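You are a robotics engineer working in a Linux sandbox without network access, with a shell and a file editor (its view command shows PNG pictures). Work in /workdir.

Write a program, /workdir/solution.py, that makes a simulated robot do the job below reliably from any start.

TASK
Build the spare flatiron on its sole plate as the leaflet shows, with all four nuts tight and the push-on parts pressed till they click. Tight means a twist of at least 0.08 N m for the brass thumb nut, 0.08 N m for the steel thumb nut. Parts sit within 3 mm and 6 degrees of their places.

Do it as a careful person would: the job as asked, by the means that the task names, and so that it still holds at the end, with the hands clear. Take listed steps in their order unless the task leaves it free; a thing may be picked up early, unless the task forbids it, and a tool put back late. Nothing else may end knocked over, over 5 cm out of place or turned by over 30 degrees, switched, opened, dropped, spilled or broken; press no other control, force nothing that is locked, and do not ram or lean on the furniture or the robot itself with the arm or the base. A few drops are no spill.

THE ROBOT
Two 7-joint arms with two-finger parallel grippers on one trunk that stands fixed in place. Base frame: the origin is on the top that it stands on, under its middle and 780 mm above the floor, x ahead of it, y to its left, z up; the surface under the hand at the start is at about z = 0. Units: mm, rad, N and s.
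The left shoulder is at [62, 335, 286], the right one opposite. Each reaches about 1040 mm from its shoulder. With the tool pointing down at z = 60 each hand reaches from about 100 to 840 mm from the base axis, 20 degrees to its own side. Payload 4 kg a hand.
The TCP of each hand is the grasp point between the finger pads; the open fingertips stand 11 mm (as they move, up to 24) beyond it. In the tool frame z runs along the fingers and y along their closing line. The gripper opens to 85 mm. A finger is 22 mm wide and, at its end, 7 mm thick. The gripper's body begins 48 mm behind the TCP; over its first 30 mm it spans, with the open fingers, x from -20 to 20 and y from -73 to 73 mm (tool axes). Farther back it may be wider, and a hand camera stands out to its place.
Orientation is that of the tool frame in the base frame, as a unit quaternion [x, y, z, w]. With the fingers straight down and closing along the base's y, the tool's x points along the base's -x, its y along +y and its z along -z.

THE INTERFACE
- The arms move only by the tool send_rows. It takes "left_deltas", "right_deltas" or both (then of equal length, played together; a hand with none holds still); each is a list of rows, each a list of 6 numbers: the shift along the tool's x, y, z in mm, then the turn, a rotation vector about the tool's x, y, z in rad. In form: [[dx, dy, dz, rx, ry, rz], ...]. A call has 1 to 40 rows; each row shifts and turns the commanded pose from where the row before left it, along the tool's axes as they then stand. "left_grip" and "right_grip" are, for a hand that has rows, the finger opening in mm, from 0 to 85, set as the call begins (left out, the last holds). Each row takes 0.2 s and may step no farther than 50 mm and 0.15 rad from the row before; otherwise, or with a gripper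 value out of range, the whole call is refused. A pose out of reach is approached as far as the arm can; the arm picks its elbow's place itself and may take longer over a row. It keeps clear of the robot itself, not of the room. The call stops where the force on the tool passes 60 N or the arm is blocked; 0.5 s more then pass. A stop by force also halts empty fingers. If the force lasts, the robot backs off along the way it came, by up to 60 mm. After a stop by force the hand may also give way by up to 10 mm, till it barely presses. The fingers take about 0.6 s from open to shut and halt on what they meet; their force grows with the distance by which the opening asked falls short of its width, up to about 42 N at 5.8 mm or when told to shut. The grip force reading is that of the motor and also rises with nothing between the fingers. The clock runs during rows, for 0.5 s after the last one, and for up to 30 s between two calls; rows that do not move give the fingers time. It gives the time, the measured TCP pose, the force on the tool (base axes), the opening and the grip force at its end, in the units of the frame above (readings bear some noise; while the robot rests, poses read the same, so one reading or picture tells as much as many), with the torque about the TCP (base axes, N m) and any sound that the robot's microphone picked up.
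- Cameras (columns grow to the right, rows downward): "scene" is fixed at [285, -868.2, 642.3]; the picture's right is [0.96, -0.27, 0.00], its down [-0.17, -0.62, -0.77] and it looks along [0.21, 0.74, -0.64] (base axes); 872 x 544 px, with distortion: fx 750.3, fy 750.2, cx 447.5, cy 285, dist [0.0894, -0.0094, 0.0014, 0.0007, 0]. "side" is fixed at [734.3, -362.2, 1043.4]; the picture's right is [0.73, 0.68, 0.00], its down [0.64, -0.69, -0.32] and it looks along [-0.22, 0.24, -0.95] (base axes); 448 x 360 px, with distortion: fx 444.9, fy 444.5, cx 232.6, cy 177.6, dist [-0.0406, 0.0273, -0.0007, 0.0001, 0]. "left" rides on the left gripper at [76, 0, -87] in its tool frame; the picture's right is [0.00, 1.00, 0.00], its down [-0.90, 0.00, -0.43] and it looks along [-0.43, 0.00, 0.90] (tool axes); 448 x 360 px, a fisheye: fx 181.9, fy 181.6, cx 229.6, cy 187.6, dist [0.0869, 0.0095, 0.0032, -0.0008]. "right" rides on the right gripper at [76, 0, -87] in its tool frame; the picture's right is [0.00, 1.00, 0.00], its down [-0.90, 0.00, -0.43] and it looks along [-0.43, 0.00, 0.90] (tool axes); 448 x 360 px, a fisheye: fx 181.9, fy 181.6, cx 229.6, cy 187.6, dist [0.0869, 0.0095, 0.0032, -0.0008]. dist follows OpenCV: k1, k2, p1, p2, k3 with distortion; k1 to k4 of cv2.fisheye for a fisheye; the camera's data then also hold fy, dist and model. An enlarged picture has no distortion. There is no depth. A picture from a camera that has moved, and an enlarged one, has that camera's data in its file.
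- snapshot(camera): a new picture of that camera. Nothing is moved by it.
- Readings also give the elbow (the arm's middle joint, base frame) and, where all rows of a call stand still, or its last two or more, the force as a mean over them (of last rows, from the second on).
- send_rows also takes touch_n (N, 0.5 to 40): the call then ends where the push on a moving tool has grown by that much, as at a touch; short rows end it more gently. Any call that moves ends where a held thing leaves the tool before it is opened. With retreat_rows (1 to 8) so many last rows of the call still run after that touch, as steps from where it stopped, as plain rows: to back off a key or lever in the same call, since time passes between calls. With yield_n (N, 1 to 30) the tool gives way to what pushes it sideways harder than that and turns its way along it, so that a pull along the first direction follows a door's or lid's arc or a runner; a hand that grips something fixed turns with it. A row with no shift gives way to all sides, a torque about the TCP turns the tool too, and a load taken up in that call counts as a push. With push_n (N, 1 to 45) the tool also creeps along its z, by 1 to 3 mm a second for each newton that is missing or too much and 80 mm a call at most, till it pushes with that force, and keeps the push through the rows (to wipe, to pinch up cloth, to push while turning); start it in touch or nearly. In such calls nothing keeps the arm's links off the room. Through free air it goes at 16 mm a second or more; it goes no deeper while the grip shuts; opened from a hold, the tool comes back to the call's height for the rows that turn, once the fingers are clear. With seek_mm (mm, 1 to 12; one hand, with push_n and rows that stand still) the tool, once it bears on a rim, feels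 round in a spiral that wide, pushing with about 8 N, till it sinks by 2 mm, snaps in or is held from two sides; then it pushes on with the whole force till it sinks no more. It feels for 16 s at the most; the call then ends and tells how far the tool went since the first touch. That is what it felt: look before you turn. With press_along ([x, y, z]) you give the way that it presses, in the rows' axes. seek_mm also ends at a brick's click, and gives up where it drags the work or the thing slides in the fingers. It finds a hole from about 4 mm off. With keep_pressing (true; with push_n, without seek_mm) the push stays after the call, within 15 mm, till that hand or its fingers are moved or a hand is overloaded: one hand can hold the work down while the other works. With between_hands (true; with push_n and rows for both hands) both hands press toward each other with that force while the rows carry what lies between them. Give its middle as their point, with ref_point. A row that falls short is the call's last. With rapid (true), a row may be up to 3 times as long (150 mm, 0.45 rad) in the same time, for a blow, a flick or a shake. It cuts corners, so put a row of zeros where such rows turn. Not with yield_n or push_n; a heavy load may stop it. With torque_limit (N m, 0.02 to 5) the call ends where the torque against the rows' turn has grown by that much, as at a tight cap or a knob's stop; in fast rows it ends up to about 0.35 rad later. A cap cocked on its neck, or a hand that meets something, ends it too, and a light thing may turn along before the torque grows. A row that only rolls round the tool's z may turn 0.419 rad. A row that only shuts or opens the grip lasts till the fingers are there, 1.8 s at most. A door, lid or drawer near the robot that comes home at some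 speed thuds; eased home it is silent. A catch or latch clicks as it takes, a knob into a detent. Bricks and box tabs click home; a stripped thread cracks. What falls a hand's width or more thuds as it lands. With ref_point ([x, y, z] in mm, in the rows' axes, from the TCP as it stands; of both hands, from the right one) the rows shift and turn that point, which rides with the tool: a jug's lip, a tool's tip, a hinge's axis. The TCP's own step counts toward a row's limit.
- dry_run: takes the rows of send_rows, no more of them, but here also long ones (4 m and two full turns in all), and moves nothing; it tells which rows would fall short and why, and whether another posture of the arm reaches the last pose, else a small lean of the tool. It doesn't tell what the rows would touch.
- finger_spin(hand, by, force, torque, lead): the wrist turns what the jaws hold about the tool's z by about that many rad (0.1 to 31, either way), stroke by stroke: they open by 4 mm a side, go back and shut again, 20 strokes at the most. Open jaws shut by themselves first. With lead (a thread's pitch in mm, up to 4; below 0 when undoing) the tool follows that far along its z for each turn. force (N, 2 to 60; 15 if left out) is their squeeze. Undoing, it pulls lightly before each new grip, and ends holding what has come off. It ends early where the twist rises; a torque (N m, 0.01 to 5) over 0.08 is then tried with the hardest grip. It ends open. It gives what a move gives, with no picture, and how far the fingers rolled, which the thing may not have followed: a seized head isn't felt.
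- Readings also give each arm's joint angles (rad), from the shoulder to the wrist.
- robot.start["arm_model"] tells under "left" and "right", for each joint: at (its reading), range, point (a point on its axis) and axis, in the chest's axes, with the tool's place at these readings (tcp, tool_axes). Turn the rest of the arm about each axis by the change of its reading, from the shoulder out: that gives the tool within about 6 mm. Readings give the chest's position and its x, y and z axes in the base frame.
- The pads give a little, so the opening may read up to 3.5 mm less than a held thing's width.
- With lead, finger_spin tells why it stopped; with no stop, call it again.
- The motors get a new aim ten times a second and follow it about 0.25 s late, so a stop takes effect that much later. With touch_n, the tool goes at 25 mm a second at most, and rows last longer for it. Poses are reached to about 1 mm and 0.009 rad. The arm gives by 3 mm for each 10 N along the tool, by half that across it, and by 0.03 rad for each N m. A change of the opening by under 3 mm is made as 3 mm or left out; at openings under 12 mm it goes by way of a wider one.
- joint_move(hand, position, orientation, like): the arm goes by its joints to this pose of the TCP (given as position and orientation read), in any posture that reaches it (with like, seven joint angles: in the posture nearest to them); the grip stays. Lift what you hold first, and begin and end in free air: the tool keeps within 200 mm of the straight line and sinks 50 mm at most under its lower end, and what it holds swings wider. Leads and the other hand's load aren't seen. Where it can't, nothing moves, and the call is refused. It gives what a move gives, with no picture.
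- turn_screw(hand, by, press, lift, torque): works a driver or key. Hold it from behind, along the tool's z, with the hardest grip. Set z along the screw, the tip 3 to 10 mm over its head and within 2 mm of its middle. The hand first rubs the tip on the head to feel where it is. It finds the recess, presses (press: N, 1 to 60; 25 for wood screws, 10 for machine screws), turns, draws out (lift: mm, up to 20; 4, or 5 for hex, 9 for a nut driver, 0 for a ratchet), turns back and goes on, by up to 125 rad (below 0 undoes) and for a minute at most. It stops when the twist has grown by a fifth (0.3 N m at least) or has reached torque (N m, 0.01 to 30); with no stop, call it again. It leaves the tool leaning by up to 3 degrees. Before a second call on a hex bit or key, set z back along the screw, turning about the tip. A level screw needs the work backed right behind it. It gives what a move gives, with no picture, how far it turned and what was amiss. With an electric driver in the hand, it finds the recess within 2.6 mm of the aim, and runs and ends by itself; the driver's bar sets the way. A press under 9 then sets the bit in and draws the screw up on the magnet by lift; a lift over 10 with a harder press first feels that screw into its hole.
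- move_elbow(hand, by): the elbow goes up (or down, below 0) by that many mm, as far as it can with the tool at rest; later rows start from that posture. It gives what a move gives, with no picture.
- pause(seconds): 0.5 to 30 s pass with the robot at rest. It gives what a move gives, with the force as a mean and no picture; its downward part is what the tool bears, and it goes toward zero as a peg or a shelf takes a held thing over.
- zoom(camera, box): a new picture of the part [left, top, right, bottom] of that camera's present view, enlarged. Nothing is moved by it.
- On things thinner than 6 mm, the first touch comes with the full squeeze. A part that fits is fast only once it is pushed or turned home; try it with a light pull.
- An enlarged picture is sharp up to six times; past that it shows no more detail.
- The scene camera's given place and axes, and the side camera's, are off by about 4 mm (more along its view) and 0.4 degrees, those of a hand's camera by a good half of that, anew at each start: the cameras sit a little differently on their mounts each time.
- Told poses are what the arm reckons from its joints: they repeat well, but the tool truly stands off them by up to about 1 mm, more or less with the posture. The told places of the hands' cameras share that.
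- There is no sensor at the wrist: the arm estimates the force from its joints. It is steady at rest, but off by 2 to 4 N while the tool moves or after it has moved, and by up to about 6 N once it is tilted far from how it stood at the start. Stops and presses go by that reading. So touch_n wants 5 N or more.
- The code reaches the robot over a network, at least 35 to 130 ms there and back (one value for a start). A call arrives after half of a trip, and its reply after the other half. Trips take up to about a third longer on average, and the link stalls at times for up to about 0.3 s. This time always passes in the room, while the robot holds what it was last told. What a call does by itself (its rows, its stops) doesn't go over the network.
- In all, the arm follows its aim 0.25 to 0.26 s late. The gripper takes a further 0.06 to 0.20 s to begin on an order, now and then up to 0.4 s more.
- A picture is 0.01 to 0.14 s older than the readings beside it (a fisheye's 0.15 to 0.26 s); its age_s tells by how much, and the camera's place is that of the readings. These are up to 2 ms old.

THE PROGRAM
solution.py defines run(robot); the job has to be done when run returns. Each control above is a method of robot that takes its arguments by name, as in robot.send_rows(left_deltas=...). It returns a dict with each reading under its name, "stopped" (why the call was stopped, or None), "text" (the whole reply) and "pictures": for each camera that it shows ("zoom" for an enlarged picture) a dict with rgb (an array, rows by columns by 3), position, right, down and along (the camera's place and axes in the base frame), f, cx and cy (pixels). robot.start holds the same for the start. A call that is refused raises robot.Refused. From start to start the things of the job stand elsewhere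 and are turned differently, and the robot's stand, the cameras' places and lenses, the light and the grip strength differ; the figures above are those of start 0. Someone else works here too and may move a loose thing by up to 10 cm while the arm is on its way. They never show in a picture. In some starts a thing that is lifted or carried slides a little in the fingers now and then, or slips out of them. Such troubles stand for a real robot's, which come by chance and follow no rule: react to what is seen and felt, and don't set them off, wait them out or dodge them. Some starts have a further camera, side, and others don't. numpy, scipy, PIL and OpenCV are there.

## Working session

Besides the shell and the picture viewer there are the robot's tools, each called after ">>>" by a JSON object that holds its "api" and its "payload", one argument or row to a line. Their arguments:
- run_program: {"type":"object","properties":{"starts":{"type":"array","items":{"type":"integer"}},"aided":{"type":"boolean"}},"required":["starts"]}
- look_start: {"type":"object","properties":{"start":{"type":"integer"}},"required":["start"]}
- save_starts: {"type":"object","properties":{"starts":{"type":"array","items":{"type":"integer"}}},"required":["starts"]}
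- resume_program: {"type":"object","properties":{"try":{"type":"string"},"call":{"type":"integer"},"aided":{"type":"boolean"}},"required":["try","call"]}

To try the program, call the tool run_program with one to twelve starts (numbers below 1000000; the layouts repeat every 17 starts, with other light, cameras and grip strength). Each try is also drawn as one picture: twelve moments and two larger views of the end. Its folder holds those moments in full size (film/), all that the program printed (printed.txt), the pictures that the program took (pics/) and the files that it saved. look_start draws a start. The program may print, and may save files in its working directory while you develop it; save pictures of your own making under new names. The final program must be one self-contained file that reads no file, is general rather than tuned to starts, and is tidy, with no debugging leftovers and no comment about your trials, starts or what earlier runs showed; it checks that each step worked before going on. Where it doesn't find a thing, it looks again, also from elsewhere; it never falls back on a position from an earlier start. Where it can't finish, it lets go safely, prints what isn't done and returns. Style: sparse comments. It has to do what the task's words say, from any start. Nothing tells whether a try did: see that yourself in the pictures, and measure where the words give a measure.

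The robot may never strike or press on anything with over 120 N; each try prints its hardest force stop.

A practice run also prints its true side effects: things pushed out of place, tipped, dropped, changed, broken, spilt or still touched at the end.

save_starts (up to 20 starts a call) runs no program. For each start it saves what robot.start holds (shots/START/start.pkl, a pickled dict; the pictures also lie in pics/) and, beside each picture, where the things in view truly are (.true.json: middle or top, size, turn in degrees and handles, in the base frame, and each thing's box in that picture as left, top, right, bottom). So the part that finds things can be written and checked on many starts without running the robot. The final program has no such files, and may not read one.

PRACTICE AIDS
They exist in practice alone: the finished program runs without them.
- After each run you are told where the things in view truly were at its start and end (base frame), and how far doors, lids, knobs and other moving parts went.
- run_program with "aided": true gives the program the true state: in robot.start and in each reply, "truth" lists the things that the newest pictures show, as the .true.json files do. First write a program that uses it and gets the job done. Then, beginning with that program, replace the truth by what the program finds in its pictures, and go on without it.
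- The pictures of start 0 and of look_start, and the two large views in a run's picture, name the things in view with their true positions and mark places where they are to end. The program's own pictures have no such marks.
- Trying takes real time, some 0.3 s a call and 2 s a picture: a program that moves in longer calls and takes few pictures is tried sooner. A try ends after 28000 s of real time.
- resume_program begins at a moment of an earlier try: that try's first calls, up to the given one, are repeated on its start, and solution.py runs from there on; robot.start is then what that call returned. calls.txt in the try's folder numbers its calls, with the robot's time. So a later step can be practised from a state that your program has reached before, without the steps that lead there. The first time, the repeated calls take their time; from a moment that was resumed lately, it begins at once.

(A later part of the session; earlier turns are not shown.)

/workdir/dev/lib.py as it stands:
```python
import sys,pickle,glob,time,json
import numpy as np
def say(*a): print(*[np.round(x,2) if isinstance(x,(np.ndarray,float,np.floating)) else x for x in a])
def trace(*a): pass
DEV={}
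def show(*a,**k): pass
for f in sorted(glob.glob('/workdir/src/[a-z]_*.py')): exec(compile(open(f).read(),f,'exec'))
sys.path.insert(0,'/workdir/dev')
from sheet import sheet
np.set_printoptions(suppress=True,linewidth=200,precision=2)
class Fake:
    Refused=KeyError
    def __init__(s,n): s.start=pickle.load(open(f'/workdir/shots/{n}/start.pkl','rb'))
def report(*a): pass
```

```bash
cd /workdir; sed -n 2160,2438p solution.py
```

```text
        arm, body, width = grasp.arm, grasp.body, grasp.hold.width
        out = 28 + 0.65 * (body.kind.size[1] if body.kind.large else width)
        offsets = [(x, y, z) for x in (0, -out) for y in (0, out, -out) for z in (0, -20, -45)]
        places = self.vantage(arm, hover, offsets, width)
        if not len(places):
            raise Trouble('there is no room to look at its pins')
        marks = (pins[:, None] + np.vstack([ring(circle(6, 6), z) for z in (5, 0, -3)])).reshape(-1, 3)
        seen = []
        for T in places:
            lens = View(arm.lens, T @ arm.mount, [(finger_screen(round(width)), T, 1.5), (body.shape, T @ inv(grasp.inner), 1.5)])
            seen.append(np.mean(lens.shows(marks, screens) & (unit(marks - lens.eye) @ lens.camera[:3, 2] > 0.55)))
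        rays = (places @ arm.mount)[:, :3, 3] - pins.mean(0)
        merit = 4 * np.array(seen) - np.linalg.norm(rays, axis=1) / 150 - np.linalg.norm((places - hover)[:, :3, 3], axis=1) / 150
        pairs = merit + merit[:, None] + 4 * np.minimum(np.arccos(np.clip(unit(rays) @ unit(rays).T, -1, 1)), 0.55)
        pair = list(np.unravel_index(pairs.argmax(), pairs.shape))
        return sorted(places[pair], key=lambda T: apart(T, arm.aim)[0])

    def aim_at_pins(self, step, spin):
        """Looks at the pins from two sides and fits the pose of the part that bears them."""
        grasp = self.held
        arm, body = grasp.arm, grasp.body
        host = self.built[step.host] if step.host else self.sole
        hover = lifted(self.seat_of(step) @ spin, step.rise + 12) @ grasp.inner
        pins, screens, views = carry(host.pose, step.pins - [0, 0, 4]), self.screens(host, body), []
        spots = [(pin, 16) for pin in pins]
        if 0 < np.linalg.norm(pins[0] - pins[-1]) < 40:
            spots = [(pins.mean(0), 26)]
        for T in self.sight_pins(pins, hover, screens):
            self.travel(arm, T, still=3)
            for view in [view for spot in spots for view in self.look(arm, *spot)]:
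                view.screens.append((body.shape, view.tool @ inv(grasp.inner), 1.0))
                views.append(view)
        pivot = step.pins.mean(0)
        score, T = refit(host, views, screens, pivot, 0.01 if len(step.pins) > 1 else 1e-4)
        if score < 0.3:
            raise Trouble('its pins are not where they were')
        R, root = swing(T[:3, 2], host.pose[:3, 2]) @ T[:3, :3], pivot + [7, 0, -7]
        self.displace(self.iron, pose(R, carry(T, root) - R @ root) @ inv(host.pose))

    def seat(self, step):
        """Lowers the held part over its pins and lets go once it is on them."""
        grasp = self.held
        arm, kind = grasp.arm, step.kind
        spin = pose((inv(self.seat_of(step)) @ grasp.goal)[:3, :3])
        if kind.large and np.hypot(*(grasp.body.pose - grasp.goal)[:2, 3]) < 6 and apart(grasp.body.pose, grasp.goal)[1] < 0.3:
            # A part that sits cocked on its pins comes free only if it rises and levels at once.
            self.go(arm, lifted(grasp.goal, step.rise + 8) @ grasp.inner, step=3)
        for last in (False, True):
            self.aim_at_pins(step, spin)
            home = self.seat_of(step) @ spin
            self.travel(arm, lifted(home, step.rise + 8) @ grasp.inner, still=3)
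            if not self.check_hold():
                raise Trouble('the part slid in the fingers')
            self.go(arm, lifted(home, step.rise + 3) @ grasp.inner, step=4)
            deep = 2.0 if kind.fit == 'loose' else step.rise + (1 if kind is FUSE else -2.5)
            for force in (6, 10):
                arm.move(lifted(home, -4) @ grasp.inner, step=4, touch_n=force)
                height = (arm.pose @ inv(grasp.inner) - home)[2, 3]
                if height < deep or not self.holding():
                    break
            if not self.clicked and not self.holding():
                raise Trouble('the part left the fingers')
            if kind.fit == 'push' and height < deep and not self.clicked:
                arm.press((8, 16, 24))
            if self.clicked or height < deep or last and height < (step.rise - 0.5 if kind.fit == 'push' else min(step.rise - 3, 8)):
                self.iron.append(grasp.body)
                return self.let_go()
            self.go(arm, lifted(home, step.rise + 12) @ grasp.inner, step=6)
        raise Trouble('it does not go over its pins')

    def is_on(self, step, body, highest):
        """Whether the part is on its pins, the right way round, and at most so far above its seat."""
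        T = inv(self.seat_of(step)) @ body.pose
        yaw = wrap(body.kind.turns * heading(T[:3, 0])) / max(body.kind.turns, 1)
        lean = angle(T[:3, 2], Z) - 1.5 * body.kind.droop
        return np.hypot(*T[:2, 3]) < 4.5 and -3 < T[2, 3] < highest and max(lean, abs(yaw)) < 0.1

    def over(self, body, width, lift, yaws=HEADINGS):
        """The handiest arm and downward pose with the fingertips so far over the part's top, or as near as is free."""
        top = carry(body.pose, (0, 0, 64 if body.kind is HANDLE else body.kind.size[2])) + (tip(width) + lift) * Z
        raises = np.repeat([0, 15, 30, 45, 60] if lift > 0 else [0], len(yaws))
        poses = np.array([pose(downward(a), top + h * Z) for a, h in zip(np.resize(yaws, len(raises)), raises)])
        free = self.world.clearance(poses, gripper_balls(width, width), [] if lift > 0 else [body], 8) / 2 - raises / 20
        options = []
        for arm in self.rig.arms:
            merit = 2 * self.world.postures(arm, poses)[1] + free - [0.4 * apart(arm.aim, T)[1] for T in poses]
            options.append((merit.max() + (arm is self.active), arm, poses[merit.argmax()]))
        return max(options, key=lambda o: o[0])[1:]

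    def inspect(self, step, body, arm, hover, opening):
        """Fits the pose of a part that should be on its pins; gives its height over its seat."""
        views, screens = self.views_from(arm, hover, body, opening), self.screens(body)
        seat, was = self.seat_of(step), body.pose
        if body.kind.turns != 1:
            spin = heading((inv(seat) @ body.pose)[:3, 0])
            seat = seat @ pose(turn(Z, np.pi * round(spin / np.pi) if body.kind.turns else spin))
        lean = 1e-3 if body.kind.fit == 'screw' else 0.02 + body.kind.droop / 3
        hanging = pose(seat[:3, :3] @ turn(Y, body.kind.droop), body.pose[:3, 3])
        fits = [fit(body.shape, T, views, (3, 2.5, 2, 1.5, 1, 0.7, 0.5, 0.5), [1.5, 1.5, 3, lean, lean, 0.02], screens=screens)
                for T in (seat, lifted(seat, 2.5), lifted(seat, 5), hanging)]
        score, body.pose = max(((support(body.shape, T, views, screens), T) for T in fits), key=lambda f: f[0])
        seen = score > 0.3 and self.is_on(step, body, step.rise)
        if not seen and not self.clicked:
            body.pose = was
            if not self.threaded:
                self.iron.remove(body)
            raise Trouble('it is not on its pins')
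        body.pose = pose(seat[:3, :3], (body.pose if seen else seat)[:3, 3])
        return (body.pose - seat)[2, 3]

    def press_home(self, body, pinch):
        """Presses on the part's top with the shut fingertips, or on its shoulder with its pin pinched between them."""
        arm, T = self.over(body, 0, 0)
        self.take_over(arm)
        self.travel(arm, lifted(T, 45), grip=9 * pinch, still=3)
        self.go(arm, lifted(T, 8), step=10, still=2)
        arm.move(lifted(T, -8 - 7 * pinch), step=3, touch_n=6)
        if pinch:
            arm.move(grip=0, still=3)
        if not self.clicked:
            arm.press((12, 22, 32, 40, 47, 53))
        if pinch:
            arm.move(grip=16, still=4)
        self.go(arm, lifted(T, 25), step=10)

    def fasten(self, step, body):
        """Checks that a part that is not a nut sits down, pressing it till it clicks where it has to."""
        for presses in range(4):
            height = self.inspect(step, body, *self.over(body, 50, 20), 50)
            if step.kind.fit == 'loose' or self.clicked or presses == 3:
                break
            self.press_home(body, step.kind is SPINDLE and presses != 1)
        if height > 2.5 and not self.clicked:
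            self.iron.remove(body)
            raise Trouble('it stands too high')

    def straighten(self, body):
        """Stands the spindle upright between the jaws if it has tipped over with the thermostat, which is loose on its pins."""
        foot = -6 * Z
        for _ in range(4):
            views = self.views_from(*self.over(body, 50, 20), body, 50)
            score, T = swayed(body, views, self.screens(body), foot)
            if score < 0.5 or angle(T[:3, 2], Z) < 0.04:
                return
            body.pose[:2, 3] = carry(T, foot)[:2]
            yaws = [heading(T[:3, 2]) + side * np.pi / 2 + off for side in (1, -1) for off in (0, 0.2, -0.2)]
            arm, grasp = self.over(body, 32, -17, yaws)
            self.take_over(arm)
            self.travel(arm, lifted(grasp, 40), grip=32, still=3)
            self.go(arm, grasp, step=5, touch_n=10)
            arm.grip(0)
            arm.press((8,))
            arm.move(grip=32, still=3)
            self.go(arm, lifted(grasp, 40), step=10)

    # Tightening

    def plan_strokes(self, body, hub, balls):
        """The arm, the first heading and the length of the longest strokes that meet nothing."""
        yaws = np.arange(63) * 2 * np.pi / 63
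        poses = np.array([pose(downward(-a), hub) for a in yaws])
        free = np.min([self.world.clearance(p, balls, [body]) for p in (shift(0, 0, h) @ poses for h in (1, 12))], 0) > 2
        options = []
        for arm in self.rig.arms:
            q, room = (v[:, 0] for v in arm.solve(poses, [0.0])[:2])
            good = np.tile(free & (room > 0.45), 2)
            for k in range(len(yaws)):
                n = min(np.argmin(np.r_[good[k:], False]) - 1, 28)
                merit = n + 12 * (arm is self.rig.arms[0]) - abs(q[(k + n // 2) % len(yaws), 6])
                if n > 5:
                    options.append((merit, arm, -yaws[k], n * yaws[1]))
        if not options:
            raise Trouble('there is no room to turn the nut')
        return max(options, key=lambda o: o[0])[1:]

    def tighten(self, step, body):
        """Runs the nut down to its seat and on till the fingers slip round it, at last under the hardest grip."""
        width, seat = step.kind.holds[0].width, self.seat_of(step)
        opening, level = width + 8, seat[2, 3] + 2 + tip(width)
        arm, yaw, stroke = self.plan_strokes(body, np.r_[body.pose[:2, 3], level], gripper_balls(opening, width))
        hover = pose(downward(yaw), np.r_[body.pose[:2, 3], level + step.kind.size[2] + 14])
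        height = self.inspect(step, body, arm, hover, opening)
        for _ in range(5):
            start, last = pose(downward(yaw), np.r_[body.pose[:2, 3], level]), self.threaded and height < 1.8
            self.go(arm, start, step=6)
            due = 2 * np.pi * (max(height, 0 if self.threaded else 5) / THREAD + (1.2 if last else 0.4))
            while due > 0:
                turned = arm.roll(start, min(stroke, max(due, 1)), 0.3, width - 3)
                arm.roll(start @ pose(turn(Z, turned)), -turned, 0.3, opening)
                self.mind_elbow(arm)
                due -= max(turned, 0.3)
            if last:
                arm.roll(start, min(stroke, 0.9), 0.06, 0)
                arm.move(grip=opening, still=4)
            self.go(arm, lifted(arm.aim, hover[2, 3] - level), step=15)
            height = self.inspect(step, body, arm, hover, opening)
            self.threaded = self.threaded or height < 3.5
            if last and height < 1.8:
                return
        raise Hopeless('a nut does not come tight')

    # The job

    def advance(self, step, body):
        """Takes the part one move nearer to its seat."""
        self.forget([b for b in self.loose if b is not body and self.sole.shape.distance(
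            carry(inv(self.sole.pose), [b.middle]) * [1, 1, 0])[0] < 1])
        if self.is_on(step, body, 2.5 if step.kind.fit == 'loose' else step.rise - 1):
            return self.iron.append(body)
        for again in (False, True):
            grasp, direct = self.plan(step, body)
            if grasp is None:
                return self.drag(body)
            self.tried = [(grasp.arm, grasp.pose, 3)]
            distance, twist = apart(grasp.arm.aim, self.hover(grasp))
            if not again or distance > 25 or twist > 0.4:
                self.measure(grasp, not again)
        self.pick(grasp)
        if direct:
            self.seat(step)
        else:
            self.put_down()

    def build(self, name):
        step, body, trouble, near = LEAFLET[name], None, None, self.sole.middle
        self.threaded, self.misses, self.world.shunned = False, [], []
        self.clicks = self.rig.clicks + (step.host in self.silent)  # A host that has not clicked yet is pressed along.
        for _ in range(14):
            try:
                if trouble:
                    self.recover(step, body)
                    trouble = None
                if body not in self.iron:
                    if step.kind is COVER:
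                        self.straighten(self.built['spindle'])
                    near, body = body.middle if body else near, None
                    body = self.find(step.kind, self.seat_of(step)[:3, 3], near)
                    self.advance(step, body)
                if body in self.iron:
                    (self.tighten if step.kind.fit == 'screw' else self.fasten)(step, body)
                    body.pose[2, 3] = self.seat_of(step)[2, 3]
                    self.built[name] = body
                    if step.kind.fit == 'push':
                        self.silent = [n for n in self.silent if n != step.host] if self.clicked else self.silent + [name]
                    return
            except (Trouble, self.rig.robot.Refused) as error:
                trouble, self.world.shunned, self.tried = str(error), self.world.shunned + self.tried, []
                self.misses += [body.middle] if body else []
        raise Hopeless(trouble or 'it cannot be brought upright')

    def withdraw(self):
        """Puts down whatever is held and takes both hands clear."""
        try:
            self.free_hand()
        except Trouble:
            if self.holding():
                self.active.move(lifted(self.active.aim, -200), step=5, touch_n=8)
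            self.held = None
            self.free_hand()
        for arm in sorted(self.rig.arms, key=lambda arm: arm is not self.active):
            try:
                self.park(arm)
            except Trouble:
                arm.move(lifted(arm.aim, 100), step=10, touch_n=20)


def run(robot):
    rig, builder, reason = Rig(robot), None, 'no click was heard'
    try:
        builder = Builder(rig)
        builder.prepare()
        for name in LEAFLET:
            builder.build(name)
    except Exception as error:
        reason = error
    if builder:
        builder.withdraw()
    left = [name for name in LEAFLET if not builder or name not in builder.built or name in builder.silent]
    print(f'Not done: {", ".join(left)} ({reason}).' if left else 'The iron is built.')
```

```bash
cd /workdir; sed -n 122,142p solution.py; for i in $(seq 55); do pgrep -f dev/sim.py >/dev/null || break; sleep 10; done; cat /tmp/simall.txt; cat /tmp/s1.txt /tmp/s2.txt | cut -c1-150
```

```text
class Shape:
    """A body made of convex lofts: its edges, hulls and skin points (a mirror's have no colour)."""

    def __init__(self, step=1.0):
        self.step = step
        self.edges = np.zeros((0, 14))
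        self.skin = np.zeros((0, 6))
        self.colours = np.zeros(0, 'U8')
        self.corners = np.zeros((0, 3))
        self.hulls, self.ends = [], []

    def _edge(self, a, b, n1, n2, crease):
        rows = []
        for a, b, n1, n2, crease in zip(a, b, n1, n2, crease):
            length = np.linalg.norm(b - a)
            k = max(1, int(round(length / self.step)))
            rest = np.r_[unit(b - a), n1, n2, crease, length / k]
            rows.append(np.c_[a + np.outer((np.arange(k) + 0.5) / k, b - a), np.tile(rest, (k, 1))])
        self.edges = np.vstack([self.edges] + rows)

    def _paint(self, points, normals, colour):
The iron is built.
0 on 18 sim 1856s cpu 69s mem 138 {'dry': 316, 'rows': 729, 'joint': 60, 'zoom': 256} hits 0 picks {'left brass nut': 2, 'spindle': 3, 'handle': 2, 's
The iron is built.
1 on 18 sim 1794s cpu 68s mem 138 {'dry': 302, 'rows': 705, 'joint': 59, 'zoom': 252} hits 0 picks {'thermostat': 2, 'spindle': 2, 'handle': 3} turns 
The iron is built.
2 on 18 sim 1745s cpu 71s mem 138 {'dry': 300, 'rows': 695, 'joint': 59, 'zoom': 246} hits 0 picks {'right brass nut': 3, 'rear steel nut': 2, 'handle
The iron is built.
3 on 18 sim 1804s cpu 72s mem 176 {'dry': 304, 'rows': 709, 'joint': 59, 'zoom': 254} hits 0 picks {'spindle': 2, 'front steel nut': 2, 'handle': 3} t
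The iron is built.
4 on 18 sim 1631s cpu 60s mem 176 {'dry': 272, 'rows': 653, 'joint': 47, 'zoom': 235} hits 0 picks {'handle': 2} turns [8.7, 9.5, 8.9, 8.6]
The iron is built.
5 on 18 sim 1795s cpu 71s mem 176 {'dry': 309, 'rows': 718, 'joint': 57, 'zoom': 262} hits 0 picks {'left brass nut': 2, 'block': 2, 'handle': 3, 'sle
The iron is built.
6 on 18 sim 1798s cpu 79s mem 184 {'dry': 305, 'rows': 730, 'joint': 50, 'zoom': 265} hits 0 picks {'right brass nut': 2, 'thermostat': 2, 'spindle': 
The iron is built.
7 on 18 sim 1860s cpu 77s mem 184 {'dry': 321, 'rows': 754, 'joint': 56, 'zoom': 272} hits 0 picks {'spindle': 2, 'block': 2, 'fuse': 2, 'rear steel n
The iron is built.
8 on 18 sim 1817s cpu 66s mem 148 {'dry': 307, 'rows': 716, 'joint': 59, 'zoom': 253} hits 0 picks {'thermostat': 2, 'spindle': 2, 'handle': 2, 'sleev
drag [0.   0.   0.21] [-21.21 -21.21  -0.49] [0. 0. 0.]
The iron is built.
9 on 18 sim 1737s cpu 69s mem 148 {'dry': 301, 'rows': 688, 'joint': 61, 'zoom': 248} hits 0 picks {'spindle': 2, 'handle': 3} turns [8.4, 8.3, 8.7, 8
The iron is built.
10 on 18 sim 1717s cpu 63s mem 159 {'dry': 288, 'rows': 683, 'joint': 49, 'zoom': 248} hits 0 picks {'spindle': 2, 'handle': 2, 'sleeve': 2} turns [8.
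The iron is built.
11 on 18 sim 1884s cpu 76s mem 212 {'dry': 324, 'rows': 750, 'joint': 61, 'zoom': 268} hits 0 picks {'thermostat': 2, 'knob': 2, 'handle': 3, 'sleeve'
The iron is built.
12 on 18 sim 1649s cpu 62s mem 212 {'dry': 277, 'rows': 658, 'joint': 51, 'zoom': 235} hits 0 picks {'handle': 2} turns [8.9, 9.2, 8.5, 9.8]
The iron is built.
13 on 18 sim 1752s cpu 71s mem 212 {'dry': 302, 'rows': 705, 'joint': 53, 'zoom': 260} hits 0 picks {'rear steel nut': 2, 'handle': 3, 'bulb': 2, 'sle
The iron is built.
14 on 18 sim 1764s cpu 69s mem 212 {'dry': 306, 'rows': 709, 'joint': 58, 'zoom': 253} hits 0 picks {'left brass nut': 3, 'thermostat': 2, 'rear steel
The iron is built.
15 on 18 sim 1767s cpu 69s mem 212 {'dry': 304, 'rows': 711, 'joint': 55, 'zoom': 253} hits 0 picks {'thermostat': 2, 'spindle': 3, 'front steel nut':
```

```bash
cd /workdir; grep -n "edges" solution.py | sed -n 20,50p; for i in $(seq 20); do pgrep -f dev/sim.py >/dev/null || break; sleep 5; done; cat /tmp/simall.txt | cut -c1-80; python3 -c "
import importlib.util,time
t=time.time();s=importlib.util.spec_from_file_location('s','solution.py');m=importlib.util.module_from_spec(s);s.loader.exec_module(m);print('ok',time.time()-t)"; rm -rf __pycache__; df -h /workdir | tail -1; free -m
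```

```text
661:    shape.edges = shape.edges[(z > -30) & ((y < inner + 6.4) | (z > -7))]
1258:    """The level edges and the skin of a resting part as seen from above, round a point well inside its colour."""
1264:        edges = shape.edges[k[np.abs(shape.edges[k, 3:6] @ R[2]) < 0.5]]
1265:        points = edges[:, :3] @ R.T
1275:        self.ways = heading((edges[chosen, 3:6] @ R.T).T) + np.pi / 2
1299:        self.edges, count = np.zeros(size + (2,), np.float32), np.zeros(size + (1,), np.uint8)
1313:                self.edges[box] += seen * np.stack([xx - yy, 2 * xy], -1) / (xx + yy + 0.04 ** 2)[..., None]
1316:        for edges, n in zip(self.edges, count):
1317:            edges /= np.maximum(n, 1.5)
1337:        """How well the stencil fits at each cell, by its colour and its edges in their weaker direction."""
1343:        outline = self.edges.reshape(-1, 2).take(edge, 0, mode='clip').reshape(len(cells), -1) @ ways
1347:        """The cells in which the stencil could rest and where its colour and edges of several directions show."""
1354:            edges = self.edges[top]
1355:            busy = cv2.blur(np.hypot(*edges.T).T, window) - np.hypot(*cv2.blur(edges, window).T).T
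1403:    """The body at this pose, rated by its edges in their weakest direction, the contrast across them and its colours."""
1433:        if abs(facing) > 0.45 and view.shows(carry(T, rim.edges[:, :3])).mean() > 0.7:
1480:    """The few poses, of all in which such a part can rest near the place, whose edges best meet the pictures'."""
1490:                e = kind.shape.edges[kind.shape.contour(carry(inv(T), view.eye), 70)]
1498:    """Of the poses to which the body could have slid, the one whose edges best meet the pictures'."""
1503:            points, tangents, _ = visible_edges(body.shape, T, view, most=70)
0 on 18 sim 1856s cpu 69s mem 138  hits 0 
1 on 18 sim 1794s cpu 68s mem 138  hits 0 
2 on 18 sim 1745s cpu 71s mem 138  hits 0 
3 on 18 sim 1804s cpu 72s mem 176  hits 0 
4 on 18 sim 1631s cpu 60s mem 176  hits 0 
5 on 18 sim 1795s cpu 71s mem 176  hits 0 
6 on 18 sim 1798s cpu 79s mem 184  hits 0 
7 on 18 sim 1860s cpu 77s mem 184  hits 0 
8 on 18 sim 1817s cpu 66s mem 148  hits 0 
drag [0.   0.   0.21] [-21.21 -21.21  -0.49] [0. 0. 0.]
9 on 18 sim 1737s cpu 69s mem 148  hits 0 
10 on 18 sim 1717s cpu 63s mem 159  hits 0 
11 on 18 sim 1884s cpu 76s mem 212  hits 0 
12 on 18 sim 1649s cpu 62s mem 212  hits 0 
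13 on 18 sim 1752s cpu 71s mem 212  hits 0 
14 on 18 sim 1764s cpu 69s mem 212  hits 0 
15 on 18 sim 1767s cpu 69s mem 212  hits 0 
16 on 18 sim 1715s cpu 69s mem 212  hits 0 
ok 1.0530650615692139
/dev/vda        252G  3.4G   78G   5% /
               total        used        free      shared  buff/cache   available
Mem:            3984         394        3476          13         338        3590
Swap:              0           0           0
```

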